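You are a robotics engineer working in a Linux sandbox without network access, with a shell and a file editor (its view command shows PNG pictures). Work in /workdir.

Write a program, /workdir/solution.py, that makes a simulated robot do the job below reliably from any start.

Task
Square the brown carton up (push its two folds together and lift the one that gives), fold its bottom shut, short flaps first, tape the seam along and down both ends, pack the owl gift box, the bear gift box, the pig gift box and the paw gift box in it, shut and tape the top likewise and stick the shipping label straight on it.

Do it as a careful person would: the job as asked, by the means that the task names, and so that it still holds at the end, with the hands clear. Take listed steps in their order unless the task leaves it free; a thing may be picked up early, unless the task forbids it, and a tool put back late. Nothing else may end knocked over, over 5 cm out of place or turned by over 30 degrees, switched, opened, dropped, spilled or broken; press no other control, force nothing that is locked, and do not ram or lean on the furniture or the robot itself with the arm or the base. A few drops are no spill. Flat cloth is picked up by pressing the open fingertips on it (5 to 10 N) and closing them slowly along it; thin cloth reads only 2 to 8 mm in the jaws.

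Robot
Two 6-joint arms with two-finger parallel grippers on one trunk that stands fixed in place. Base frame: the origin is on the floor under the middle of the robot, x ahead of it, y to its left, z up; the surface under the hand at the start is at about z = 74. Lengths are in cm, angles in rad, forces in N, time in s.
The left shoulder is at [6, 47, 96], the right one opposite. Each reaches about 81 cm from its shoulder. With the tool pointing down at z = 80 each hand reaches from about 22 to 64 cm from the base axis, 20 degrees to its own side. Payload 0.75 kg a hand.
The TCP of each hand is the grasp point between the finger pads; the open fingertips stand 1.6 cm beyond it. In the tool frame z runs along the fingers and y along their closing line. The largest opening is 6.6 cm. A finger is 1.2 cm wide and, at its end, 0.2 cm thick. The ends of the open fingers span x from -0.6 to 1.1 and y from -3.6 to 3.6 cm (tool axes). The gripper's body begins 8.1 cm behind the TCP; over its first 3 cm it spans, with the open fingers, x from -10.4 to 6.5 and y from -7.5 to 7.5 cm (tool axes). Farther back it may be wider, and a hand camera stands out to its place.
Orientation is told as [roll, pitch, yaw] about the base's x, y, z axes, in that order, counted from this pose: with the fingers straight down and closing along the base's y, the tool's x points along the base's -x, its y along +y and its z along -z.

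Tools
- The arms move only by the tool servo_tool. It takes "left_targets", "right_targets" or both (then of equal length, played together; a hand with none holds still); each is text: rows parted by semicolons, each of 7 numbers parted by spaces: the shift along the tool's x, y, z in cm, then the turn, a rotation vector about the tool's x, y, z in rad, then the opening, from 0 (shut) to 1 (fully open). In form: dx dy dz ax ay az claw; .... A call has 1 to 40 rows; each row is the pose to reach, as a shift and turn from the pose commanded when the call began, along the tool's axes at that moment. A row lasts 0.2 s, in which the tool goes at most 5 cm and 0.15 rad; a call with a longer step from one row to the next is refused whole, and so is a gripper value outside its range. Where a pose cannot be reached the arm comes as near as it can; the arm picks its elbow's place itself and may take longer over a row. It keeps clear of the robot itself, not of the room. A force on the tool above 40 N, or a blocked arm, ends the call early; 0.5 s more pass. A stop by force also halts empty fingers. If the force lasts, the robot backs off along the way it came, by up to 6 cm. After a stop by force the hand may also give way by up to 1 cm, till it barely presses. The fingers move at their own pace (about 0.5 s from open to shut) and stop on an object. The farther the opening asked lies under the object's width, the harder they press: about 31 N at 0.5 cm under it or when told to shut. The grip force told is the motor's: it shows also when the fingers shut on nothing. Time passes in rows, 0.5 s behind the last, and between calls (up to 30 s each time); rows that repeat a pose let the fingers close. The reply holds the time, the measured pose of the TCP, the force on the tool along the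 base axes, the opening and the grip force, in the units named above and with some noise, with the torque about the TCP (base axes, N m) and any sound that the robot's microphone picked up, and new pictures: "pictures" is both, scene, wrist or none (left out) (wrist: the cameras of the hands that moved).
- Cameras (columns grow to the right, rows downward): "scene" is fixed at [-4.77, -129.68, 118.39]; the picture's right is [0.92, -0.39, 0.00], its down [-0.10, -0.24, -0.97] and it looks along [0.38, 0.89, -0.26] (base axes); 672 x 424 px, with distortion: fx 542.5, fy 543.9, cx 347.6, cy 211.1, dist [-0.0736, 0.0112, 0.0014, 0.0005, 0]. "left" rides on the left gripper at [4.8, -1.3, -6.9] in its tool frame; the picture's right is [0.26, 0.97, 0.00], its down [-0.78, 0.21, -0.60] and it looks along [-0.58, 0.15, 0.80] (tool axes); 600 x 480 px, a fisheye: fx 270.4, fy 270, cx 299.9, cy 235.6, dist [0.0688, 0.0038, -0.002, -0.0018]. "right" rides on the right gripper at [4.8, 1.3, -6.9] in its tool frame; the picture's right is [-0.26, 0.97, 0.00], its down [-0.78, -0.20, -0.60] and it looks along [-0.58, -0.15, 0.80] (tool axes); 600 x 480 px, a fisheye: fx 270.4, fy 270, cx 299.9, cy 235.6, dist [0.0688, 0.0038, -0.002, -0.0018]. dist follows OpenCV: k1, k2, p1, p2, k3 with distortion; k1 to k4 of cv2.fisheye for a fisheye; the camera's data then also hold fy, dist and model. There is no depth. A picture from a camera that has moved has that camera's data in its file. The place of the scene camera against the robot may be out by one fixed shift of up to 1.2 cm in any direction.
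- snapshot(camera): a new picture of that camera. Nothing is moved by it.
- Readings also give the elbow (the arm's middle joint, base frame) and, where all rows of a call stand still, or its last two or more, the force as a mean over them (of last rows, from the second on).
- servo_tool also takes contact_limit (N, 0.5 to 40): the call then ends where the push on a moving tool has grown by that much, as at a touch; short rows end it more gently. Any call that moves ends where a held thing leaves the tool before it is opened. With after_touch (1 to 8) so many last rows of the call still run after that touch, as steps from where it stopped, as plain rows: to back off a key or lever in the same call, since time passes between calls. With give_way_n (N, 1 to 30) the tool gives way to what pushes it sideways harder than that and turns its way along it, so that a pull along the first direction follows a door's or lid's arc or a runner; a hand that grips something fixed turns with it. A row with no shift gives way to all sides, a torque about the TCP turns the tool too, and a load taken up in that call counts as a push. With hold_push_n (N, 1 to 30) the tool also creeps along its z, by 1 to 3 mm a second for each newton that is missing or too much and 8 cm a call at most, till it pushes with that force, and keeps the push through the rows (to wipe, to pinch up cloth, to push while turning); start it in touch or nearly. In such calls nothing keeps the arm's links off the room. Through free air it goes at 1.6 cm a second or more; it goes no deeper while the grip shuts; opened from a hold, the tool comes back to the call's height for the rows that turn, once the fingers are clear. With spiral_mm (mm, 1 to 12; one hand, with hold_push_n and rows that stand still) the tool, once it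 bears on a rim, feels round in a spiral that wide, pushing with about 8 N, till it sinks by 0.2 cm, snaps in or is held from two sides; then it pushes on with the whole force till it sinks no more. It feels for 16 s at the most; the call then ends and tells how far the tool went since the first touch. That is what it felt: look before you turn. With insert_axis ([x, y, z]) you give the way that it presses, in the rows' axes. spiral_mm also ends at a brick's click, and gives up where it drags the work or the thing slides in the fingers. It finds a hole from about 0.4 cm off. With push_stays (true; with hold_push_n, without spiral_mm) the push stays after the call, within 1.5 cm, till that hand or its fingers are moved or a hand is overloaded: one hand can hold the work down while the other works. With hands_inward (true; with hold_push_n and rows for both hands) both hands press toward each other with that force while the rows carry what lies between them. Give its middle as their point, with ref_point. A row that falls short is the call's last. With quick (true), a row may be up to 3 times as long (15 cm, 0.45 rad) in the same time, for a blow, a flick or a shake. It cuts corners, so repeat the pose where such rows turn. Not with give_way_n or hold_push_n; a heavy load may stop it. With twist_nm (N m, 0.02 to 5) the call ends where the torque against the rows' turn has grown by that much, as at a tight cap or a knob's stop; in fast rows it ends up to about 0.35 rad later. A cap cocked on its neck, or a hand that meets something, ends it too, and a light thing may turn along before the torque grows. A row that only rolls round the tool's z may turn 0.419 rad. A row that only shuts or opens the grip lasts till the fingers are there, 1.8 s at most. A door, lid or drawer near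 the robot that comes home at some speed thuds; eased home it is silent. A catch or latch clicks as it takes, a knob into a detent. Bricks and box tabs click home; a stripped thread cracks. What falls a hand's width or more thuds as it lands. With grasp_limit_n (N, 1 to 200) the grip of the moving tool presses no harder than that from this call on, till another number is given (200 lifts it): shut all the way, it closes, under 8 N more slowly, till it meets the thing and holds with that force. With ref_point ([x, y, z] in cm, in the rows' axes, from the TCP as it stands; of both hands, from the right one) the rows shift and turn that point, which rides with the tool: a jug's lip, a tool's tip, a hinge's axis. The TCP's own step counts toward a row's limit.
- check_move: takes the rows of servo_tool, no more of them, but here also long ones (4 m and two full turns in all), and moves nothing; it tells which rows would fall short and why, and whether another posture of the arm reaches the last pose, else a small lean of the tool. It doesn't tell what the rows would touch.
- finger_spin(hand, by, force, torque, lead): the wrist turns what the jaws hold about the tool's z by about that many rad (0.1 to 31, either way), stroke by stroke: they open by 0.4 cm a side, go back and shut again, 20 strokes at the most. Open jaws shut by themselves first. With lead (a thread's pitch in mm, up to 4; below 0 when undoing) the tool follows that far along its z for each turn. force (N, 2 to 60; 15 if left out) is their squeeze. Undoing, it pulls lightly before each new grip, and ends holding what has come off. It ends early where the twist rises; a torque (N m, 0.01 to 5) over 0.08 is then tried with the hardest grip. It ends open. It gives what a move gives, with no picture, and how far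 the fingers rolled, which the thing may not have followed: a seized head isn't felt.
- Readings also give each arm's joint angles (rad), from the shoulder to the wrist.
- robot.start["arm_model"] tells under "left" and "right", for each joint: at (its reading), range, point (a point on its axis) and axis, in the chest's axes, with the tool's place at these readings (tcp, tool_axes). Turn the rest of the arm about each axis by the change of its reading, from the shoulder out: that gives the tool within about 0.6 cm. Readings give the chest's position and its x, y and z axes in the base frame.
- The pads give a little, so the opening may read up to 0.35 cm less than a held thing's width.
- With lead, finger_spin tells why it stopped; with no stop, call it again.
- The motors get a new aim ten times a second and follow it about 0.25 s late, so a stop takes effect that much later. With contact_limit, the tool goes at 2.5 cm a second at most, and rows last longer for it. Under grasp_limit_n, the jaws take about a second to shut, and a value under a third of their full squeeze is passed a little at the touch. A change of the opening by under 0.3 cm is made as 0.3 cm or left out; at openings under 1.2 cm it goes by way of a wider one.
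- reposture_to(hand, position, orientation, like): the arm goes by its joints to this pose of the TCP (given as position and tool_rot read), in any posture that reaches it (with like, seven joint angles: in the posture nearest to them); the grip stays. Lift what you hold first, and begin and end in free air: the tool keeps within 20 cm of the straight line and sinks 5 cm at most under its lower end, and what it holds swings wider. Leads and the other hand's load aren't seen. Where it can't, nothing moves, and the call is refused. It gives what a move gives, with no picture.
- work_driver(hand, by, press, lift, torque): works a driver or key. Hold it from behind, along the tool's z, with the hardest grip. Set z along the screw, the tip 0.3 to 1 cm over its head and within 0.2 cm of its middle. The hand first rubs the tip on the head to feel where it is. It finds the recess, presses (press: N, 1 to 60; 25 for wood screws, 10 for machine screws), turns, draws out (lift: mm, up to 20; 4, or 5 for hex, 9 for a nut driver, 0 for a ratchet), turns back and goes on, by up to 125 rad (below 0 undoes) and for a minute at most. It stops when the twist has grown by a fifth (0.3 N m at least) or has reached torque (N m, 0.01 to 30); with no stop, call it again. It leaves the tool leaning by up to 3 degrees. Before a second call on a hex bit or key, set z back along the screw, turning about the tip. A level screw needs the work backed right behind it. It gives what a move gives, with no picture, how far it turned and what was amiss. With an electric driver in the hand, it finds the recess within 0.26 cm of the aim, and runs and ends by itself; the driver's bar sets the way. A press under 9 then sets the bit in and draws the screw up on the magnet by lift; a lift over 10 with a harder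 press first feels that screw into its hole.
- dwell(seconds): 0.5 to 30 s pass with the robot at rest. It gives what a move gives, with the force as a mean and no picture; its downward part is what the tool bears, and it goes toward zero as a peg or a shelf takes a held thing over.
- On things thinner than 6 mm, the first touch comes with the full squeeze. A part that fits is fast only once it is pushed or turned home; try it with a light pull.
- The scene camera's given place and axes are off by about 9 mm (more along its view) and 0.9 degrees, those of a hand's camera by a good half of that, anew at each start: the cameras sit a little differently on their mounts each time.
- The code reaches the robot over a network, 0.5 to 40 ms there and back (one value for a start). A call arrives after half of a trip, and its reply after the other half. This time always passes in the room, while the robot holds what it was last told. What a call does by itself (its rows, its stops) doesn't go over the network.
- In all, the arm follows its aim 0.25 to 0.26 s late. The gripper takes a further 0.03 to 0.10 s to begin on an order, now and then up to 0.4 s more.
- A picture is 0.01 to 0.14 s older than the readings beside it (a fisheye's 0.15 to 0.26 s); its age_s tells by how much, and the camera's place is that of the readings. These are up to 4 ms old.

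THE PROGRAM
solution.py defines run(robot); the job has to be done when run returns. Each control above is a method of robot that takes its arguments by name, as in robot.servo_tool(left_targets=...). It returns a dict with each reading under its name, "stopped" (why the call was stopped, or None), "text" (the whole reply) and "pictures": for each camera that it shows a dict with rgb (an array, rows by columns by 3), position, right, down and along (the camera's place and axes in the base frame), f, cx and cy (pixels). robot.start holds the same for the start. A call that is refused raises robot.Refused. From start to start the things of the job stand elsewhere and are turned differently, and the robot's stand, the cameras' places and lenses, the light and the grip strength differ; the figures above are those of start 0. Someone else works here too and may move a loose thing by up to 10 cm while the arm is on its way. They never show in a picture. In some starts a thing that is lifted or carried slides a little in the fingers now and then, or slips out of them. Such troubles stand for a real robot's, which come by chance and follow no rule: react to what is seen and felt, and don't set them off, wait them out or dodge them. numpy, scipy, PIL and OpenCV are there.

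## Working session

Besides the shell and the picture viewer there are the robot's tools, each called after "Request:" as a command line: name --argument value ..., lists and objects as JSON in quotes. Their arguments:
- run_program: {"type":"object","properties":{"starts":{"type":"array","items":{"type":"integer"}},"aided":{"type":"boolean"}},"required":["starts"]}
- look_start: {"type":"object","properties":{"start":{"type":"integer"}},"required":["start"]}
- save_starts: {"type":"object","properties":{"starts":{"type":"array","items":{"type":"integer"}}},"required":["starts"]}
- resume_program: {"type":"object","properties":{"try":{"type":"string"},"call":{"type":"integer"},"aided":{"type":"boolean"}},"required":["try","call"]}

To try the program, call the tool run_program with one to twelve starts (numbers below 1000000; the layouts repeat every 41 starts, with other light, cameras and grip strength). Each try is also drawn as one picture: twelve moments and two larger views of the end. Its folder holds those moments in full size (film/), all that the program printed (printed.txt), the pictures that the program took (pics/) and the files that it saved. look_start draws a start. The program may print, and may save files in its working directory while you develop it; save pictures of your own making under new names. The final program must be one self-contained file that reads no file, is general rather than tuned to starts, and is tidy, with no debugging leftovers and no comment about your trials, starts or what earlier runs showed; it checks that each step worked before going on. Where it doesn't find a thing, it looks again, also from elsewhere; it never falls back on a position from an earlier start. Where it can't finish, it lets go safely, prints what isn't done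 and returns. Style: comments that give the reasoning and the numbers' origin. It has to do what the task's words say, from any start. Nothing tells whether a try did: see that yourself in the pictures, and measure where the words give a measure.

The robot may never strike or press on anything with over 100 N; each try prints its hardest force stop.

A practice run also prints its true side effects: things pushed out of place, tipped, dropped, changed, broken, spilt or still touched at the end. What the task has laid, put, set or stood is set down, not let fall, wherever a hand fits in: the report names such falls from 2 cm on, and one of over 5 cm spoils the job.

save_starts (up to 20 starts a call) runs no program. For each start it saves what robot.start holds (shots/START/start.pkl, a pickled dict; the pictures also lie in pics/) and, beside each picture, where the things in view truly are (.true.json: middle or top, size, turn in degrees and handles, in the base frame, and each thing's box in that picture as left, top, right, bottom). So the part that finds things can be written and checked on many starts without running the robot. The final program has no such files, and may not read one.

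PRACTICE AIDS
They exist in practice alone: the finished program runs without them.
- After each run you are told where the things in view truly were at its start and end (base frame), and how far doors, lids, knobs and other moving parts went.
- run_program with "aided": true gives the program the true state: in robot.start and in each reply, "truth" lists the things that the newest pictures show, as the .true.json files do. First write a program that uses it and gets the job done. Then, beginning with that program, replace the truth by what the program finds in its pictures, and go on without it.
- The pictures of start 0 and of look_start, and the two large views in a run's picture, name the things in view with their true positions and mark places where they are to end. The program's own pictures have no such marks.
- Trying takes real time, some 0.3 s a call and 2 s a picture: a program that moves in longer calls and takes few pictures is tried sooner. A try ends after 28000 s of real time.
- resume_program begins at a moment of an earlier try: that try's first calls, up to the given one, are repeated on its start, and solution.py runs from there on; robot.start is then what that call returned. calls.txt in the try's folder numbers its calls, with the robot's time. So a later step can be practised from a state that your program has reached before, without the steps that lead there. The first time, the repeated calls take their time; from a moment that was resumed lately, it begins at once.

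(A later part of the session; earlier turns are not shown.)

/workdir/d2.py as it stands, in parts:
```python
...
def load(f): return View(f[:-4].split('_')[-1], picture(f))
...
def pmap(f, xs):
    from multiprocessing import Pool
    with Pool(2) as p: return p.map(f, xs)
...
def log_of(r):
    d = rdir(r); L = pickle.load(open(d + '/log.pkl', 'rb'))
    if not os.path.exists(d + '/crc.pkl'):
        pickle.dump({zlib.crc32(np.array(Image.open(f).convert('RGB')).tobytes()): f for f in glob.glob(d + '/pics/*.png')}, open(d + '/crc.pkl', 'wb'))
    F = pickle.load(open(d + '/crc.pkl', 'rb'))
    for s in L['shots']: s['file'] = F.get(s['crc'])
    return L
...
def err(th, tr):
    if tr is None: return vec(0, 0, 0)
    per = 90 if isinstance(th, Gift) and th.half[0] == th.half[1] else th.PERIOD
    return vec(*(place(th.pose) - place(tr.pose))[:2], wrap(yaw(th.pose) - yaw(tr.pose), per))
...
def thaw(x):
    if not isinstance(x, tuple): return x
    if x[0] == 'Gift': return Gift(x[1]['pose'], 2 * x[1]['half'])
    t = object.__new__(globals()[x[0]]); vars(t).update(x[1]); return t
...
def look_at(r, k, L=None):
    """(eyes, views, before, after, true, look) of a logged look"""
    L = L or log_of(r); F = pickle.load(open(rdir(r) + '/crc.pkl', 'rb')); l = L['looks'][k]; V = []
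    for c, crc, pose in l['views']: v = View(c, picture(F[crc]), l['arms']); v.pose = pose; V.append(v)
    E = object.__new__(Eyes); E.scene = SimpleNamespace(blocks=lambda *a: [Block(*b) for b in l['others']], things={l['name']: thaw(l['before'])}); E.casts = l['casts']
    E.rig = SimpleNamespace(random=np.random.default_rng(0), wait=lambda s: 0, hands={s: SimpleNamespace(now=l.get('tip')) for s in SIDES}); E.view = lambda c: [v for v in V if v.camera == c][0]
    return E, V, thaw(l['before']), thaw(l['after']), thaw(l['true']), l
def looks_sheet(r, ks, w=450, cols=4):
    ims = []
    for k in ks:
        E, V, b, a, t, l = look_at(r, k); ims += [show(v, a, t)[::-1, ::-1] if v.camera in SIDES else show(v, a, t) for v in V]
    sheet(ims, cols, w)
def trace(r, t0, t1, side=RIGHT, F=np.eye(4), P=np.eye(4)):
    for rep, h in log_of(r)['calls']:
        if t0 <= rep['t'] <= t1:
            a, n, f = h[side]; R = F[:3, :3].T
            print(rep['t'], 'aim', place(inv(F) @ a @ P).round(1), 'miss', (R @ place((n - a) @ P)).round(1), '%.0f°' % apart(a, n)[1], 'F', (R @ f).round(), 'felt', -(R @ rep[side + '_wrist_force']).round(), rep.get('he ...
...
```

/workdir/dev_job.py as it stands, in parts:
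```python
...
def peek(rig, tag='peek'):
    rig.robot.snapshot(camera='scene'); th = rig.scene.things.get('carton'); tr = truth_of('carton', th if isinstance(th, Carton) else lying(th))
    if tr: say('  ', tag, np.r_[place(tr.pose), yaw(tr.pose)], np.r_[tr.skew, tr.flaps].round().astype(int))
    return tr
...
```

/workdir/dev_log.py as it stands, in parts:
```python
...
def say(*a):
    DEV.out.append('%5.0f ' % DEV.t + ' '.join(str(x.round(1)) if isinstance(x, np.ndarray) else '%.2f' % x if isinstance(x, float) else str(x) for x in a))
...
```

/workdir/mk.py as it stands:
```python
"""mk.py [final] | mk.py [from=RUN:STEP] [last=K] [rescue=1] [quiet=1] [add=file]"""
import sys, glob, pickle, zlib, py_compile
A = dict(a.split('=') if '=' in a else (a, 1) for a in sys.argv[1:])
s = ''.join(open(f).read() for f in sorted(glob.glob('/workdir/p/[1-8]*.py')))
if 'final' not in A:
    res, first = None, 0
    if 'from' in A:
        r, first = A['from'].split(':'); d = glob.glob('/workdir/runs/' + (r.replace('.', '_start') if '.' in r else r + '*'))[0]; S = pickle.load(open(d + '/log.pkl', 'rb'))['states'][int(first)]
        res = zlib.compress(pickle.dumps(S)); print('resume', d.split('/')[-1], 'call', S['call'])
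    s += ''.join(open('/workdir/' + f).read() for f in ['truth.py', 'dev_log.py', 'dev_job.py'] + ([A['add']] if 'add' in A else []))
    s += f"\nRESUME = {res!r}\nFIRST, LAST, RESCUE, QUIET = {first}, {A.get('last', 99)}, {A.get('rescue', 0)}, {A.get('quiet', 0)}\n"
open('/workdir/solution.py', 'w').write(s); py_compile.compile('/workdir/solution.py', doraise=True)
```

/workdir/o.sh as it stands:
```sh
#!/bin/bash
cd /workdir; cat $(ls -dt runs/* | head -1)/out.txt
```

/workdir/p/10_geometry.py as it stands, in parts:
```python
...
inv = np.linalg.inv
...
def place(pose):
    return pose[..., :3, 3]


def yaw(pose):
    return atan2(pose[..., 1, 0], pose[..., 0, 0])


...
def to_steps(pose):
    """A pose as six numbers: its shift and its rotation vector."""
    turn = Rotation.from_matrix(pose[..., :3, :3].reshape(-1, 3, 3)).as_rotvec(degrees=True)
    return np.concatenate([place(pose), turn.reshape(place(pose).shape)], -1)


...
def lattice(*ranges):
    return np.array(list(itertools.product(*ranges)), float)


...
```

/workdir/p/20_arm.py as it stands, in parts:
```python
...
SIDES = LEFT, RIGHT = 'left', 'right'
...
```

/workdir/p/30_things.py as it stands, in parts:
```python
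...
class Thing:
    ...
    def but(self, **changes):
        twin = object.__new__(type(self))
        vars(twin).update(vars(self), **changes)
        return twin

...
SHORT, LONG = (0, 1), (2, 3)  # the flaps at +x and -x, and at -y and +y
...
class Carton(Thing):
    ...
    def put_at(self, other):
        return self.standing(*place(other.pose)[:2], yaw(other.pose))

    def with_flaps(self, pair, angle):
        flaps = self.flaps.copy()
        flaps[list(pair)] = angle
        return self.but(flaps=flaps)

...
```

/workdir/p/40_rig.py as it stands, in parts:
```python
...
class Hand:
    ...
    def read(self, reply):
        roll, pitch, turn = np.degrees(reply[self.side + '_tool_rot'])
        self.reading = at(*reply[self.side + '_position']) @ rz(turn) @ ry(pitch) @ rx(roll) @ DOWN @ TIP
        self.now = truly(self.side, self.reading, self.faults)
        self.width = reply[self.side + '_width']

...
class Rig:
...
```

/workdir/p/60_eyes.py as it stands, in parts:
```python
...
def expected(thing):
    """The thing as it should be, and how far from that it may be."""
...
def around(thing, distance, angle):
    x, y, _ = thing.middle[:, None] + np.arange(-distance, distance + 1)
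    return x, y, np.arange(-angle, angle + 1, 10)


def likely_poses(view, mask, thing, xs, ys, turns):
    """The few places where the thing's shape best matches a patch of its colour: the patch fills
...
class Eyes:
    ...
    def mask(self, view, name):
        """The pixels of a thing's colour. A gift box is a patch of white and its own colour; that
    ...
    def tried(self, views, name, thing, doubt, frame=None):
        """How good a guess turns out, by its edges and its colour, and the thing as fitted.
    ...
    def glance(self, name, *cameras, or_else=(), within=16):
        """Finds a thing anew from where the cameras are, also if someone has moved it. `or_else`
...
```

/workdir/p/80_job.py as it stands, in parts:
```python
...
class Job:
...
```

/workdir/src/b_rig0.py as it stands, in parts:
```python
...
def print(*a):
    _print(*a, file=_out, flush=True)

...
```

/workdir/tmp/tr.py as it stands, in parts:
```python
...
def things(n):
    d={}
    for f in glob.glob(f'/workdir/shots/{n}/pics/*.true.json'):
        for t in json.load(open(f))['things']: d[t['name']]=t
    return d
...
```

```bash
cd /workdir && export OMP_NUM_THREADS=1 OPENBLAS_NUM_THREADS=1 && cat > tmp/a.py <<'E'
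exec(open('d2.py').read())
r=(89,7); L=log_of(r)
F=thaw(L['looks'][23]['after']).pose
print(place(F), yaw(F))
for s in SIDES: trace(r,462,480,s,F); print()
for s in SIDES: trace(r,620,634,s,thaw(L['looks'][33]['after']).pose); print()
looks_sheet(r,[23,33],560,3)
E
python3 tmp/a.py; grep -n "bend/" runs/089_start{2,6,22,26}/out.txt | cut -c1-130
```

```text
[35.71 -8.29 92.01] 134.2558189685198
462.1 aim [14.3 -1.2 10.7] miss [-1.6 -3.1  0.6] 80° F [0. 0. 0.] felt [ 3. -0. -1.] 
465.2 aim [14.3 -1.2 10.7] miss [ 0.  -0.   0.1] 1° F [0. 0. 0.] felt [ 5. -1. -2.] 
467.8 aim [14.3 -1.2 10.7] miss [ 0.1 -0.   0.1] 1° F [0. 0. 0.] felt [ 4. -1. -1.] 
468.8 aim [14.3 -1.2 10.7] miss [ 0.1 -0.   0.1] 1° F [0. 0. 0.] felt [ 5. -2. -1.] 
475.3 aim [ 8.7 -2.3 -4.3] miss [-0.1 -0.3  0.3] 2° F [ 3.  0. -3.] felt [ 8.  1. -7.] 
477.3 aim [ 8.7 -2.3 -4.3] miss [0.4 0.4 0. ] 1° F [ 3.  0. -3.] felt [ 3.  0. -2.] 

462.1 aim [-17.2  24.8  14.2] miss [0.1 0.1 0.1] 1° F [0. 0. 0.] felt [ 1.  2. -2.] 
465.2 aim [-17.2  24.8  14.2] miss [0.1 0.1 0.1] 1° F [0. 0. 0.] felt [ 1.  1. -0.] 
467.8 aim [-14.1  -0.1  10.9] miss [-0.   0.1 -0.2] 1° F [0. 0. 0.] felt [-0. -4.  2.] 
468.8 aim [-14.1  -0.1  10.9] miss [-0.   0.  -0.1] 1° F [0. 0. 0.] felt [-0. -5.  1.] 
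475.3 aim [-8.4  0.3 -4.3] miss [-1.7 -0.8  1.7] 3° F [-3. -0. -3.] felt [  2.  -4. -20.] 
477.3 aim [-8.4  0.3 -4.3] miss [-2.8 -0.3  0.2] 3° F [-3. -0. -3.] felt [ 2. -0. -8.] 

621.8 aim [17.  -0.6 10. ] miss [ 0.  -0.2 -0.3] 1° F [0. 0. 0.] felt [ 4. -4. -1.] 
622.8 aim [17.  -0.6 10. ] miss [ 0.  -0.2 -0.3] 1° F [0. 0. 0.] felt [ 4. -2. -1.] 
630.3 aim [ 8.4  0.3 -4.3] miss [-0.2 -0.1  0.3] 1° F [ 3. -0. -3.] felt [-3.  3. -0.] 
632.3 aim [ 8.2  0.1 -3.9] miss [-0.   0.1  0.1] 0° F [0. 0. 0.] felt [-4.  2.  2.] 

621.8 aim [-16.5   2.5  10.1] miss [ 0.  -0.1 -0.3] 0° F [0. 0. 0.] felt [-1. -4.  2.] 
622.8 aim [-16.5   2.5  10.1] miss [-0.  -0.2 -0.3] 0° F [0. 0. 0.] felt [-2. -4.  2.] 
630.3 aim [-8.2  1.7 -4.3] miss [ 1.5 -1.2  3.1] 4° F [-3.  0. -3.] felt [ 0. -4. -1.] 
632.3 aim [-6.7  0.5 -1.2] miss [-0.  0. -0.] 0° F [0. 0. 0.] felt [ 1. -2. -1.] 

runs/089_start2/out.txt:12:  482    bend/l 0.4 finger-0x16x18@10 lean=8 tilt=0 roll=-180 y=0
runs/089_start2/out.txt:13:  482    bend/r 0.2 finger-0x16x18@10 lean=0 tilt=0 roll=135 y=0
runs/089_start2/out.txt:24:  829    bend/r -0.5 reach@10 lean=-2 tilt=-40 roll=45 y=2
runs/089_start6/out.txt:23:  533    bend/l 0.4 finger-0x16x18@10 lean=8 tilt=0 roll=-180 y=0
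runs/089_start6/out.txt:24:  533    bend/r 0.4 finger-0x16x18@10 lean=8 tilt=0 roll=-180 y=0
runs/089_start22/out.txt:24:  473    bend/l 0.2 finger-0x16x18@10 lean=0 tilt=0 roll=-135 y=0
runs/089_start22/out.txt:25:  473    bend/r 0.4 finger-0x16x18@10 lean=8 tilt=0 roll=-180 y=0
runs/089_start26/out.txt:12:  478    bend/l 0.4 finger-0x16x18@10 lean=8 tilt=0 roll=-180 y=0
runs/089_start26/out.txt:13:  478    bend/r 0.2 finger-0x16x18@10 lean=0 tilt=0 roll=135 y=0
runs/089_start26/out.txt:52: 1432    bend/l 0.3 finger-0x16x10@10 lean=8 tilt=-15 roll=-180 y=0
```

View /workdir/tmp/a.png

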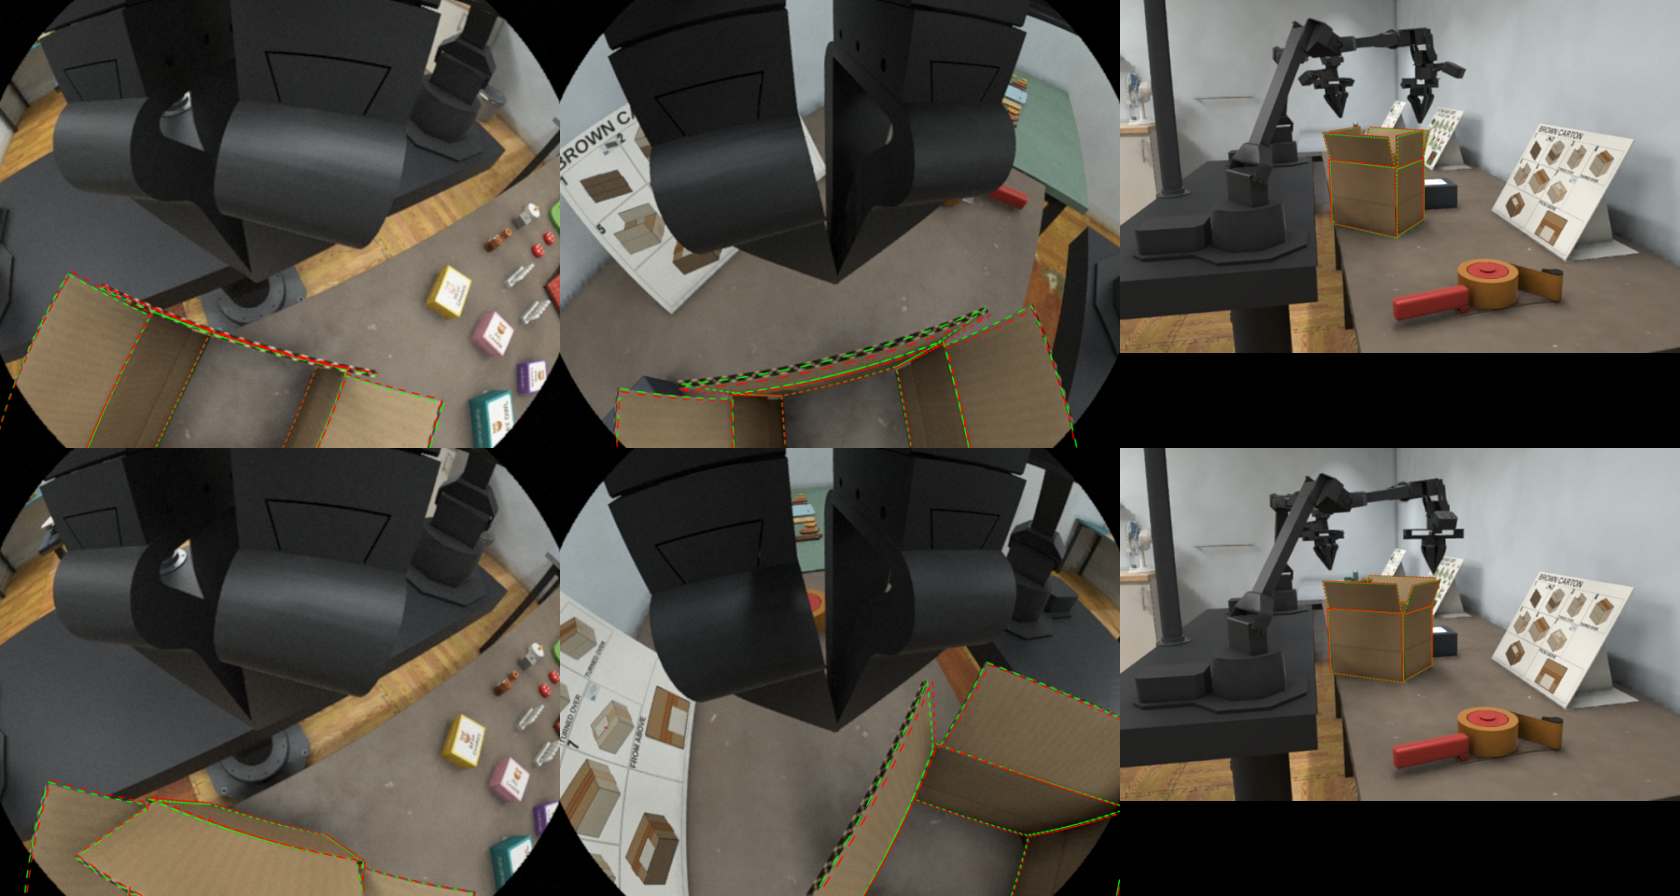

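```bash
cd /workdir; grep -n "def watch" -A22 dev_job.py; grep -n "def peek" -A10 dev_job.py; python3 - <<'E'
import json,glob
for f in glob.glob('/workdir/shots/7/pics/*scene*.true.json'):
    for t in json.load(open(f))['things']:
        if 'carton' in t['name']: print(json.dumps(t)[:260])
E
```

```text
100:def watch(cls, name, fmt=lambda self, r, *a, **k: [r]):
101-    f = getattr(cls, name)
102-    def g(self, *a, **k):
103-        r = f(self, *a, **k); o = fmt(self, r, *a, **k)
104-        if o is not None: say(' ', name, *o)
105-        return r
106-    setattr(cls, name, g)
107-watch(Job, 'touch_table', lambda self, r, *a: [r] if abs(r) > .4 else None)
108-def peek(rig, tag='peek'):
109-    rig.robot.snapshot(camera='scene'); th = rig.scene.things.get('carton'); tr = truth_of('carton', th if isinstance(th, Carton) else lying(th))
110-    if tr: say('  ', tag, np.r_[place(tr.pose), yaw(tr.pose)], np.r_[tr.skew, tr.flaps].round().astype(int))
111-    return tr
112-watch(Rig, 'wait', lambda self, r, s: peek(self, 'held') and None if s > 5 and not QUIET else None)
113-watch(Eyes, 'sees_tape', lambda self, r, *a: None if r else [r, a])
114-_let_go = Job.let_go
115-def let_go(self):
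116-    try: _let_go(self)
117-    except Exception as e: say('LET GO', repr(e), '<', ' '.join(f'{f.name}:{f.lineno}' for f in traceback.extract_tb(e.__traceback__)[1:-1])); raise
118-Job.let_go = let_go
108:def peek(rig, tag='peek'):
109-    rig.robot.snapshot(camera='scene'); th = rig.scene.things.get('carton'); tr = truth_of('carton', th if isinstance(th, Carton) else lying(th))
110-    if tr: say('  ', tag, np.r_[place(tr.pose), yaw(tr.pose)], np.r_[tr.skew, tr.flaps].round().astype(int))
111-    return tr
112-watch(Rig, 'wait', lambda self, r, s: peek(self, 'held') and None if s > 5 and not QUIET else None)
113-watch(Eyes, 'sees_tape', lambda self, r, *a: None if r else [r, a])
114-_let_go = Job.let_go
115-def let_go(self):
116-    try: _let_go(self)
117-    except Exception as e: say('LET GO', repr(e), '<', ' '.join(f'{f.name}:{f.lineno}' for f in traceback.extract_tb(e.__traceback__)[1:-1])); raise
118-Job.let_go = let_go
{"name": "brown carton", "centre": [41.5, -18.0, 74.2], "size": [22.0, 10.1, 0.4], "yaw": -90.0, "tilt": 0, "foot_top_z": [74.0, 74.3]}
{"name": "brown carton inside", "top": [37.0, -18.0, 82.3], "size": [20.8, 14.8], "yaw": -90.0}
{"name": "brown carton left bottom flap", "centre": [32.8, -15.0, 74.8], "handles": [[29.5, -17.6, 74.9]], "moves": "turns", "axis": [0.0, -1.0, 0.03], "pivot": [36.8, -15.0, 74.8], "now": 0.0, "shut_open": [90.0, 0.0], "box": [281, 262, 326, 284]}
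{"name": "brown carton front bottom flap", "centre": [32.4, -18.0, 74.2], "handles": [[29.1, -14.4, 74.2]], "moves": "turns", "axis": [0.0, 1.0, 0.0], "pivot": [36.4, -18.0, 74.2], "now": 0.0, "shut_open": [90.0, 0.0], "box": [279, 267, 290, 299]}
{"name": "brown carton left wall", "centre": [41.5, -15.0, 74.8], "moves": "turns", "axis": [-1.0, 0.0, 0.0], "pivot": [41.5, -23.0, 74.9], "now": 2.0, "shut_open": [90.0, 0.0], "box": [316, 260, 368, 281]}
{"name": "brown carton back bottom flap", "centre": [32.4, -34.0, 75.1], "handles": [[29.1, -37.6, 75.1]], "moves": "turns", "axis": [0.0, -1.0, 0.0], "pivot": [36.4, -34.0, 75.1], "now": 0.0, "shut_open": [90.0, 0.0], "box": [286, 281, 347, 326]}
{"name": "brown carton back wall", "centre": [41.5, -34.0, 75.1], "moves": "turns", "axis": [-1.0, 0.0, 0.0], "pivot": [41.5, -45.0, 74.9], "now": 178.0, "shut_open": [90.0, 0.0], "box": [324, 277, 403, 322]}
{"name": "brown carton right bottom flap", "centre": [32.7, -37.0, 74.5], "handles": [[29.5, -34.4, 74.4]], "moves": "turns", "axis": [0.0, 1.0, -0.03], "pivot": [36.8, -37.0, 74.5], "now": -0.0, "shut_open": [90.0, 0.0], "box": [302, 321, 348, 328]}
{"name": "brown carton right wall", "centre": [41.5, -37.0, 74.5], "moves": "turns", "axis": [-1.0, 0.0, 0.0], "pivot": [41.5, -29.0, 74.3], "now": 2.0, "shut_open": [90.0, 0.0], "box": [348, 317, 401, 324]}
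{"name": "brown carton left top flap", "centre": [50.2, -15.0, 74.8], "handles": [[53.5, -15.0, 74.8]], "moves": "turns", "axis": [0.0, 1.0, -0.03], "pivot": [46.2, -15.0, 74.8], "now": 0.0, "shut_open": [90.0, 0.0], "box": [354, 257, 405, 278]}
{"name": "brown carton front top flap", "centre": [50.6, -18.0, 74.2], "handles": [[53.9, -18.0, 74.2]], "moves": "turns", "axis": [0.0, -1.0, 0.0], "pivot": [46.6, -18.0, 74.2], "now": 0.0, "shut_open": [90.0, 0.0]}
```

```bash
cd /workdir && cp -r p p_bak11 && cat > tmp/add_bend.py <<'E'
_mv = Rig.move
def move(self, ways, *aa, **k):
    if len(ways) == 2 and len(ways[LEFT]) > 8 and isinstance(ways[LEFT][0], Push) and any(f.name == 'bend' for f in traceback.extract_stack()):
        for i in range(len(ways[LEFT])):
            _mv(self, {s: w[i:i + 1] for s, w in ways.items()}, *aa, **k); peek(self, str(i))
    else: return _mv(self, ways, *aa, **k)
Rig.move = move
def attempt(self, title, step):
    try: step(); return True
    except self.troubles as e: say(e); return False
Job.attempt = attempt
E
python3 mk.py from=089.7:5 last=5 add=tmp/add_bend.py
```

```text
resume 089_start7 call 202
```

Request:
resume_program --try "089_start7" --call 202 --aided true

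```text
start 7: the program ran to its end; ended at 529 s after 75 calls; force stops 0; side effects: none; picture: runs/090_start7/film.png
truly, at the start (base frame, cm): brown carton middle [41.5, -18.0, 74.2], turned -90.0 degrees; owl gift box middle [45.4, 19.7, 76.1], turned 169.0 degrees; brown carton inside top [37.0, -18.0, 82.3], turned -90.0 degrees; bear gift box middle [30.8, 16.7, 75.6], turned 104.0 degrees; pig gift box middle [44.1, -1.3, 75.7], turned 10.0 degrees; paw gift box middle [41.7, 8.1, 75.4], turned -12.0 degrees; shipping label middle [53.5, 6.5, 81.5], turned -90.0 degrees; brown carton left bottom flap middle [32.8, -15.0, 74.8], turned to 0.0 degrees (shut 90.0, open 0.0); brown carton front bottom flap middle [32.4, -18.0, 74.2], turned to 0.0 degrees (shut 90.0, open 0.0); brown carton left wall middle [41.5, -15.0, 74.8], turned to 2.0 degrees (shut 90.0, open 0.0); brown carton back bottom flap middle [32.4, -34.0, 75.1], turned to 0.0 degrees (shut 90.0, open 0.0); brown carton back wall middle [41.5, -34.0, 75.1], turned to 178.0 degrees (shut 90.0, open 0.0); brown carton right bottom flap middle [32.7, -37.0, 74.5], turned to -0.0 degrees (shut 90.0, open 0.0); brown carton right wall middle [41.5, -37.0, 74.5], turned to 2.0 degrees (shut 90.0, open 0.0); brown carton left top flap middle [50.2, -15.0, 74.8], turned to 0.0 degrees (shut 90.0, open 0.0); brown carton front top flap middle [50.6, -18.0, 74.2], turned to 0.0 degrees (shut 90.0, open 0.0)
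truly, at the end (base frame, cm): brown carton middle [41.0, -1.3, 87.1], turned 138.0 degrees; brown carton inside top [35.5, -7.4, 91.6], turned 138.0 degrees; bear gift box middle [33.8, 30.2, 75.6], turned 120.0 degrees; shipping label middle [53.5, 6.5, 81.5], turned -90.0 degrees; brown carton back bottom flap middle [29.7, -14.8, 96.1], turned to -18.0 degrees (shut 90.0, open 0.0); brown carton back wall middle [30.5, -13.9, 87.1], turned to 87.7 degrees (shut 90.0, open 0.0); brown carton left bottom flap middle [41.0, -12.5, 91.3], turned to 97.3 degrees (shut 90.0, open 0.0); brown carton left wall middle [44.1, -15.1, 87.1], turned to 92.3 degrees (shut 90.0, open 0.0); brown carton back top flap middle [30.6, -13.8, 78.0], turned to 0.7 degrees (shut 90.0, open 0.0); brown carton right bottom flap middle [30.6, -2.7, 91.6], turned to 93.7 degrees (shut 90.0, open 0.0); brown carton left top flap middle [44.1, -15.1, 78.4], turned to 0.0 degrees (shut 90.0, open 0.0); brown carton front bottom flap middle [42.2, 0.0, 95.9], turned to -26.0 degrees (shut 90.0, open 0.0); red tape gun middle [44.4, -61.1, 76.9], turned 10.0 degrees; brown carton right wall middle [27.5, -0.1, 87.1], turned to 92.3 degrees (shut 90.0, open 0.0)
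truly, parts that move: brown carton left bottom flap turns from 90 (shut) to 0 (open) degrees: 0 at the start, 0 to 159.2 on the way, 97.3 at the end; brown carton front bottom flap turns from 90 (shut) to 0 (open) degrees: 0 at the start, -48 to 0.9 on the way, -26 at the end; brown carton left wall turns from 90 (shut) to 0 (open) degrees: 2 at the start, 2 to 135 on the way, 92.3 at the end; brown carton back bottom flap turns from 90 (shut) to 0 (open) degrees: 0 at the start, -34.8 to 0 on the way, -18 at the end; brown carton back wall turns from 90 (shut) to 0 (open) degrees: 178 at the start, 45 to 178 on the way, 87.7 at the end; brown carton right bottom flap turns from 90 (shut) to 0 (open) degrees: -0 at the start, -0 to 152.2 on the way, 93.7 at the end; brown carton right wall turns from 90 (shut) to 0 (open) degrees: 2 at the start, 2 to 135 on the way, 92.3 at the end; brown carton left top flap turns from 90 (shut) to 0 (open) degrees: 0 at the start, 0 to 0 on the way, 0 at the end
Done.
```

```bash
cd /workdir && ./o.sh | cut -c1-150
```

```text
  405 == 5 fold the short bottom flaps
  413 #0 see carton ls 0.93 err [ 0.2 -0.2 -0.1  0.6] [ 0  3 -2 -1 -2] true [ 36.   -7.6  92.1 142.3] [0 0 0 1 0]
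  425 #1 see carton lrs 0.87 err [ 0.1 -0.1 -0.1  0.1] [ 1 -1 -2 -1 -1] true [ 36.   -7.6  92.1 142.3] [0 0 0 1 0]
  430    0 [ 36.   -7.6  92.1 142.3] [0 0 0 1 0]
  431    1 [ 35.9  -7.6  92.1 140.3] [ 2  0  0 -9 -9]
  432    2 [ 35.8  -7.6  92.1 139.3] [  4   0   0 -13 -12]
  433    3 [ 35.9  -7.4  92.1 137. ] [  6   0   0 -17 -16]
  434    4 [ 35.9  -7.5  92.1 136.5] [  7   0   0 -24 -21]
  434    5 [ 35.8  -7.5  92.1 135.9] [  7   0   0 -27 -24]
  435    6 [ 35.8  -7.5  92.1 135.9] [  8   0   0 -31 -27]
  436    7 [ 35.8  -7.6  92.1 135.9] [  8   0   0 -33 -31]
  436    8 [ 35.7  -7.6  92.1 136.1] [  8   0   0 -36 -32]
  437    9 [ 35.6  -7.8  92.1 136.5] [  8   0   0 -42 -35]
  448    held [ 35.6  -7.8  92.1 136.6] [  7   0   0 -48 -35]
  458 #2 see carton ls 1.02 err [ 0.1 -0.3 -0.   0.3] [ 0 -2 -2 -1 -2] true [ 35.6  -8.   92.1 136.8] [  6   0   0 -26 -18]
  474 #3 see carton lrs 0.98 err [ 0.1 -0.2 -0.2  0.3] [ 0  1 -1 -3 -3] true [ 35.6  -8.   92.1 136.8] [  6   0   0 -26 -18]
  474    bend/l 0.4 finger-0x16x18@10 lean=8 tilt=0 roll=-180 y=2
  474    bend/r 1.0 finger-0x16x18@10 lean=0 tilt=0 roll=-180 y=0
  476    0 [ 35.7  -7.9  92.1 136.5] [  6   0   0 -26 -18]
  477    1 [ 35.7  -8.   92.1 136.5] [  5   4   4 -26 -18]
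  478    2 [ 35.9  -8.1  92.1 134.8] [  4  19  15 -26 -18]
  479    3 [ 35.9  -8.   92.1 135.3] [  4  39  44 -26 -18]
  480    4 [ 35.8  -8.1  92.1 134.9] [  5  56  66 -26 -18]
  481    5 [ 35.7  -8.1  92.1 135.4] [  4  74  80 -26 -18]
  482    6 [ 35.7  -8.   92.1 135. ] [  2  91 100 -26 -18]
  483    7 [ 35.8  -7.9  92.1 134.5] [  2 122 118 -26 -18]
  484    8 [ 35.8  -7.9  92.1 134.5] [  2 142 139 -26 -18]
  485    9 [ 35.7  -7.4  92.1 137.2] [  3 152 159 -26 -18]
  511    held [ 35.6  -7.5  92.1 137.7] [  3 152 159 -26 -18]
  521 #4 BAD carton ls 1.01 err [-0.1 -0.2  0.  -0.1] [  1 -11   2  -2   2] true [ 35.8  -7.6  92.1 137.9] [  2  94  97 -26 -18]
  529 real 348 s, 41 calls, 34 pictures
```

```bash
cd /workdir && grep -n " 46[5-9]\.\| 47[0-9]\." runs/089_start7/calls.txt | cut -c1-260; sed -n 1,12p runs/089_start7/out.txt | cut -c1-150; sed -n 1,60p dev_job.py | cut -c1-220
```

```text
223:223 465.2 s servo_tool
224:224 467.8 s servo_tool
225:225 468.8 s dwell
226:226 468.8 s snapshot
227:227 468.8 s snapshot
228:228 468.9 s snapshot
229:229 475.3 s servo_tool
230:230 477.3 s dwell
    0 == 0 find the things
  126 faults [-0.   0.1 -0.2 -0.   0.4 -0.6 -0.  -0.1  0. ] [ 1.  -0.3  1.  -1.1 -2.3 -1.6  0.1 -0.3  0.4]
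  126 carton [0.1 0.  0.1 0.2] gun [ 0.5  0.3 -0.   0.9] feeder [-0.1 -0.1 -0.1  0.1] owl [-0.1 -0.1 -0.   0.5] bear [-0.  -0.1  0.   0.7] pig [-0.  -
  126 == 1 lay the work out
  126 == 2 make room
  261 == 3 square the carton up
  375 #18 see carton rs 0.98 err [ 0.2 -0.  -0.1  0.5] [ 0 -1  0 -1  0] true [ 33.5 -22.1  82.4 -89.4] [3 0 0 1 0]
  375 == 4 stand it up
  405 == 5 fold the short bottom flaps
  453 #22 see carton ls 1.03 err [-0.  -0.4  0.   0.3] [ 1 -2 -1 -1 -1] true [ 35.6  -8.2  92.1 134.1] [  7   0   0 -27 -17]
  469    bend/l 0.4 finger-0x16x18@10 lean=8 tilt=0 roll=-180 y=2
  475 TROUBLE a flap is jammed < fold_short:2236 bend:2218


# ======== DEV: truth comparison, resume ========
DEV.n = 0
class Proxy:
    def __init__(s, robot): s.robot, s.start, s.Refused = robot, robot.start, robot.Refused
    def __getattr__(s, k):
        def call(**kw):
            r = getattr(s.robot, k)(**kw); DEV.n += 1
            if k == 'snapshot': note(r)
            return r
        return call
def truth_of(name, guess, age=1.0):
    T = {k: v for k, v in DEV.T.items() if v['t'] > DEV.t - age}
    try: return true_thing(T, 'flat' if isinstance(guess, Flat) else name, guess)
    except Exception as e: say('truth?', repr(e))
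def off(th, tr):
    if tr is None: return '(no truth) at', np.r_[place(th.pose), yaw(th.pose)]
    per = 90 if isinstance(th, Gift) and th.half[0] == th.half[1] else th.PERIOD
    r = ['err', np.r_[place(th.pose) - place(tr.pose), wrap(yaw(th.pose) - yaw(tr.pose), per)]]
    if isinstance(th, Carton): r += [np.r_[th.skew - tr.skew, th.flaps - tr.flaps].round().astype(int), 'true', np.r_[place(tr.pose), yaw(tr.pose)], np.r_[tr.skew, tr.flaps].round().astype(int)]
    return r
_view, _tried, _glance, _grip_on, _survey, _approach, _grip, _press = Eyes.view, Eyes.tried, Eyes.glance, Eyes.grip_on, Eyes.survey, Job.approach, Rig.grip, Rig.press
def view(self, camera):
    v = _view(self, camera); v.arms = np.vstack([h.bulk() for h in self.rig.hands.values()]); v.crc = zlib.crc32(np.ascontiguousarray(v.rgb).tobytes()); DEV.views = getattr(DEV, 'views', [])[-5:] + [v]; return v
def tried(self, *a, **k):
    g = _tried(self, *a, **k); DEV.merits = getattr(DEV, 'merits', []) + [g.merit]; DEV.tried = (getattr(DEV, 'tried', []) + [g.thing])[-len(DEV.merits):]; return g
def record(self, kind, name, cameras, before, after, **more):
    tr = truth_of(name, after)
    DEV.looks.append(dict(kind=kind, name=name, t=DEV.t, before=freeze(before), after=freeze(after), true=freeze(tr), views=[(v.camera, v.crc, v.pose) for v in DEV.views[-len(cameras):]],
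        arms=np.vstack([h.bulk() for h in self.rig.hands.values()]), others=[tuple(b) for b in self.scene.blocks(name)], casts=self.casts, **more))
    return tr
def glance(self, name, *cameras, **k):
    before, DEV.merits = self.scene.things[name], []
    ok = _glance(self, name, *cameras, **k); th = self.scene.things[name]
    tr = record(self, 'glance', name, cameras, before, th, or_else=[freeze(x) for x in k.get('or_else', ())])
    bad = tr is not None and (not ok or apart(th.pose, tr.pose)[0] > .7 or isinstance(th, Carton) and np.abs(np.r_[th.flaps - tr.flaps, 3 * (th.skew - tr.skew)]).max() > 11)
    if bad or not ok or not QUIET or isinstance(th, Carton) and (not near(before.pose, th.pose, 1.5, 4) or np.abs(before.flaps - th.flaps).max() > 8):
        say('#%d' % (len(DEV.looks) - 1), 'BAD' if bad else 'see' if ok else 'MISS', name, ''.join(c[0] for c in cameras), max([m for m, t in zip(DEV.merits, DEV.tried) if t is th] or DEV.merits[:1]), *off(th, tr))
    if bad and RESCUE: self.scene.things[name] = tr; return True
    return ok
def grip_on(self, side, name, thing, *cameras, **k):
    grip = self.rig.hands[side].load.grip; DEV.merits = []; g = _grip_on(self, side, name, thing, *cameras, **k); tip = self.rig.hands[side].now; th = thing.but(pose=tip @ inv(g))
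    tr = record(self, 'grip', name, cameras, thing.but(pose=tip @ inv(grip)), th, tip=tip)
    if name == 'gun' or not QUIET or not near(g, grip, .5, 4) or max(DEV.merits) < .7:
        say('#%d grip' % (len(DEV.looks) - 1), name, max(DEV.merits), to_steps(inv(g) @ grip), *(('roller err', place(th.pose @ at(*Gun.ROLLER)) - place(tr.pose @ at(*Gun.ROLLER))) if tr and name == 'gun' else ()))
    return g
def survey(self):
    _survey(self)
    say('faults', *[h.faults for h in self.rig.hands.values()]); say(*[x for k, th in self.scene.things.items() for x in (k, off(th, truth_of(k, th, 999))[1])])
_calibrate = Eyes.calibrate
def calibrate(self):
    DEV.states['cal'] = dict(things={k: freeze(v) for k, v in self.scene.things.items()}, views=[(v.camera, v.crc, v.reading, v.arms) for v in self.views], T=DEV.T, casts=self.casts); _calibrate(self)
Eyes.calibrate = calibrate
def approach(self, *a, **k):
    plans = _approach(self, *a, **k)
    for p in plans:
        if p.room < (.5 if QUIET else 1): say('  ', tell(p))
    return plans
def grip(self, side, claw, *a):
```

```bash
cd /workdir && cat > tmp/add_bend.py <<'E'
_mv = Rig.move
def move(self, ways, *aa, **k):
    if len(ways) == 2 and len(ways[LEFT]) > 8 and isinstance(ways[LEFT][0], Push) and not any(f.name == 'splay' for f in traceback.extract_stack()):
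        F = self.scene.things['carton'].pose
        for i, j in ((0, 4), (4, 5), (5, 6), (6, 7), (7, 10)):
            _mv(self, {s: w[i:j] for s, w in ways.items()}, *aa, **k); tr = peek(self, str(j))
            say(to_steps(inv(F) @ tr.pose), *[x for h in self.hands.values() for x in (place(inv(F) @ h.aim), place(inv(F) @ h.now))])
    else: return _mv(self, ways, *aa, **k)
Rig.move = move
def attempt(self, title, step):
    try: step(); return True
    except self.troubles as e: say(e); return False
Job.attempt = attempt
E
python3 mk.py from=089.7:5 last=5 add=tmp/add_bend.py
```

```text
resume 089_start7 call 202
```

Request:
resume_program --try "089_start7" --call 202 --aided true

```text
start 7: the program ran to its end; ended at 522 s after 46 calls; force stops 0; side effects: none; picture: runs/091_start7/film.png
truly, at the start (base frame, cm): brown carton middle [41.5, -18.0, 74.2], turned -90.0 degrees; owl gift box middle [45.4, 19.7, 76.1], turned 169.0 degrees; brown carton inside top [37.0, -18.0, 82.3], turned -90.0 degrees; bear gift box middle [30.8, 16.7, 75.6], turned 104.0 degrees; pig gift box middle [44.1, -1.3, 75.7], turned 10.0 degrees; paw gift box middle [41.7, 8.1, 75.4], turned -12.0 degrees; shipping label middle [53.5, 6.5, 81.5], turned -90.0 degrees; brown carton left bottom flap middle [32.8, -15.0, 74.8], turned to 0.0 degrees (shut 90.0, open 0.0); brown carton front bottom flap middle [32.4, -18.0, 74.2], turned to 0.0 degrees (shut 90.0, open 0.0); brown carton left wall middle [41.5, -15.0, 74.8], turned to 2.0 degrees (shut 90.0, open 0.0); brown carton back bottom flap middle [32.4, -34.0, 75.1], turned to 0.0 degrees (shut 90.0, open 0.0); brown carton back wall middle [41.5, -34.0, 75.1], turned to 178.0 degrees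 (shut 90.0, open 0.0); brown carton right bottom flap middle [32.7, -37.0, 74.5], turned to -0.0 degrees (shut 90.0, open 0.0); brown carton right wall middle [41.5, -37.0, 74.5], turned to 2.0 degrees (shut 90.0, open 0.0); brown carton left top flap middle [50.2, -15.0, 74.8], turned to 0.0 degrees (shut 90.0, open 0.0); brown carton front top flap middle [50.6, -18.0, 74.2], turned to 0.0 degrees (shut 90.0, open 0.0)
truly, at the end (base frame, cm): brown carton middle [41.0, -1.5, 87.1], turned 137.0 degrees; brown carton inside top [35.4, -7.4, 91.6], turned 137.0 degrees; bear gift box middle [33.8, 30.2, 75.6], turned 120.0 degrees; shipping label middle [53.5, 6.5, 81.5], turned -90.0 degrees; brown carton back bottom flap middle [29.5, -14.8, 96.1], turned to -18.3 degrees (shut 90.0, open 0.0); brown carton back wall middle [30.3, -13.9, 87.1], turned to 87.7 degrees (shut 90.0, open 0.0); brown carton left bottom flap middle [40.8, -12.7, 91.3], turned to 96.9 degrees (shut 90.0, open 0.0); brown carton left wall middle [43.8, -15.3, 87.1], turned to 92.3 degrees (shut 90.0, open 0.0); brown carton back top flap middle [30.3, -13.9, 78.0], turned to 0.1 degrees (shut 90.0, open 0.0); brown carton right bottom flap middle [30.6, -2.7, 91.6], turned to 93.2 degrees (shut 90.0, open 0.0); brown carton left top flap middle [43.8, -15.3, 78.4], turned to 0.0 degrees (shut 90.0, open 0.0); brown carton front bottom flap middle [42.2, -0.2, 95.9], turned to -25.5 degrees (shut 90.0, open 0.0); red tape gun middle [44.4, -61.1, 76.9], turned 10.0 degrees; brown carton right wall middle [27.5, -0.1, 87.1], turned to 92.3 degrees (shut 90.0, open 0.0)
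truly, parts that move: brown carton left bottom flap turns from 90 (shut) to 0 (open) degrees: 0 at the start, 0 to 158.7 on the way, 96.9 at the end; brown carton front bottom flap turns from 90 (shut) to 0 (open) degrees: 0 at the start, -47.6 to 0.9 on the way, -25.5 at the end; brown carton left wall turns from 90 (shut) to 0 (open) degrees: 2 at the start, 2 to 97.3 on the way, 92.3 at the end; brown carton back bottom flap turns from 90 (shut) to 0 (open) degrees: 0 at the start, -35.3 to 0 on the way, -18.3 at the end; brown carton back wall turns from 90 (shut) to 0 (open) degrees: 178 at the start, 82.7 to 178 on the way, 87.7 at the end; brown carton right bottom flap turns from 90 (shut) to 0 (open) degrees: -0 at the start, -0 to 151.5 on the way, 93.2 at the end; brown carton right wall turns from 90 (shut) to 0 (open) degrees: 2 at the start, 2 to 97.3 on the way, 92.3 at the end; brown carton left top flap turns from 90 (shut) to 0 (open) degrees: 0 at the start, 0 to 0 on the way, 0 at the end
Done.
```

```bash
cd /workdir && ./o.sh | cut -c1-150
```

```text
  405 == 5 fold the short bottom flaps
  413 #0 see carton ls 0.93 err [ 0.2 -0.2 -0.1  0.5] [ 0  3 -2 -1 -2] true [ 36.   -7.6  92.1 142.3] [0 0 0 1 0]
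  425 #1 see carton lrs 0.88 err [ 0.1 -0.1 -0.1  0.2] [ 0 -2 -2 -1  1] true [ 36.   -7.6  92.1 142.3] [0 0 0 1 0]
  442    held [ 35.5  -7.8  92.1 136.5] [  7   0   0 -48 -35]
  452 #2 see carton ls 1.01 err [ 0.  -0.4 -0.   0.5] [ 0 -2 -2 -1  0] true [ 35.6  -7.8  92.1 136.8] [  6   0   0 -26 -18]
  468 #3 see carton lrs 0.99 err [ 0.1 -0.2 -0.2  0.6] [ 0 -1 -1 -2 -3] true [ 35.6  -7.8  92.1 136.8] [  6   0   0 -26 -18]
  468    bend/l 0.4 finger-0x16x18@10 lean=8 tilt=0 roll=-180 y=2
  468    bend/r 1.0 finger-0x16x18@10 lean=0 tilt=0 roll=-180 y=0
  472    4 [ 35.6  -8.1  92.1 135.8] [  4  39  44 -26 -18]
  472 [ 0.   0.1  0.2  0.2  0.3 -1.6] [ 7.9 -2.4  4.8] [ 7.8 -2.2  4.9] [-7.6  0.4  4.8] [-7.6  0.3  4.7]
  473    5 [ 35.8  -8.   92.1 134.6] [  4  57  58 -26 -18]
  473 [-0.1 -0.1  0.2  0.2  0.3 -2.9] [ 6.6 -2.5  3.4] [ 6.4 -2.3  3.4] [-6.3  0.5  3.4] [-6.6  0.5  3.5]
  474    6 [ 35.7  -8.   92.1 135.2] [  4  74  81 -26 -18]
  474 [ 0.  -0.   0.2  0.2  0.3 -2.3] [ 6.  -2.6  1.5] [ 5.9 -2.6  1.5] [-5.8  0.6  1.5] [-5.7  0.4  1.3]
  475    7 [ 35.4  -8.   92.1 135.5] [  2  92  98 -26 -18]
  475 [ 0.2  0.1  0.2  0.2  0.3 -2. ] [ 6.1 -2.6 -0.3] [ 6.  -2.5 -0.2] [-5.9  0.6 -0.3] [-5.4  0.3 -0.5]
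  477    10 [ 35.6  -7.5  92.1 136.4] [  2 152 159 -26 -18]
  477 [ 0.4 -0.4  0.2  0.2  0.3 -1.1] [ 8.7 -2.3 -4.3] [ 8.7 -2.3 -4.2] [-8.4  0.3 -4.3] [-8.4  0.1 -4.5]
  502    held [ 35.6  -7.5  92.1 136.3] [  2 152 159 -26 -18]
  512 #4 BAD carton ls 0.99 err [-0.1 -0.2  0.   0. ] [  1 -11   1  -2   2] true [ 35.6  -7.7  92.1 137. ] [  2  93  97 -26 -18]
  522 real 108 s, 27 calls, 19 pictures
```

```bash
cd /workdir && export OMP_NUM_THREADS=1 OPENBLAS_NUM_THREADS=1 && cat > tmp/a.py <<'E'
exec(open('d2.py').read())
r=(89,7); L=log_of(r)
b0=look_at(r,24,L)[2]
def f(k):
    E,V,b,a,t,l=look_at(r,k,L); E.rig.hands={}
    o=[k, 'true merit %.2f'%E.tried(V,'carton',*expected(t)).merit, 'flaps wrong %.2f'%E.tried(V,'carton',*expected(b0.put_at(t))).merit]
    ps=list(likely_poses(V[0],E.mask(V[0],'carton'),b0,*around(b0,18,90)))
    o.append([tuple(err(b0.but(pose=p),t).round().astype(int).tolist()) for p in ps])
    E.scene.things['carton']=b0; t0=time.time()
    ok=E.glance('carton',*[v.camera for v in V],or_else=[b0.with_flaps(SHORT,a) for a in lattice(*[(-25,15,55,90)]*2)],within=18)
    c=E.scene.things['carton']; o+=[ok,err(c,t),c.flaps.round(),round(time.time()-t0)]
    return o
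for o in pmap(f,[24,25,26,27]): print(*o)
looks_sheet(r,[24,25],420,4)
E
python3 tmp/a.py
```

```text
24 true merit 1.05 flaps wrong 0.76 [(-12, -11, -52), (-5, -11, 8), (1, -4, 48), (-13, -13, -32), (-14, -10, 38), (-13, -10, -12), (-7, -12, 28), (3, -5, 78)] False [ 3.36 -7.89 -2.02] [ -0.  -1. -30. -20.] 39
25 true merit 1.05 flaps wrong 0.79 [(-1, -3, 58), (0, -4, 78), (4, -4, -82), (4, -4, -62), (6, -4, 88), (4, -4, 58), (-1, -4, 38), (-1, -3, -82)] True [ 4.32 -0.45 81.92] [ 53. -20. -21. -15.] 39
26 true merit 1.06 flaps wrong 0.70 [(2, -3, 77), (1, -4, 57), (1, -3, 87), (1, -4, -43), (2, -3, -3), (1, -5, -73), (2, -2, 37), (3, -5, -23)] True [ 0.16 -0.13 -0.72] [ 28. -21. -28. -17.] 9
27 true merit 1.05 flaps wrong 1.03 [(1, -2, 48), (1, -2, 68), (2, -2, 88), (1, -3, 28), (2, -2, 88), (-1, -3, -72), (-3, -5, -22), (-3, -2, 88)] True [ 4.13 -0.36 81.07] [-18.  15. -50. -26.] 39
```

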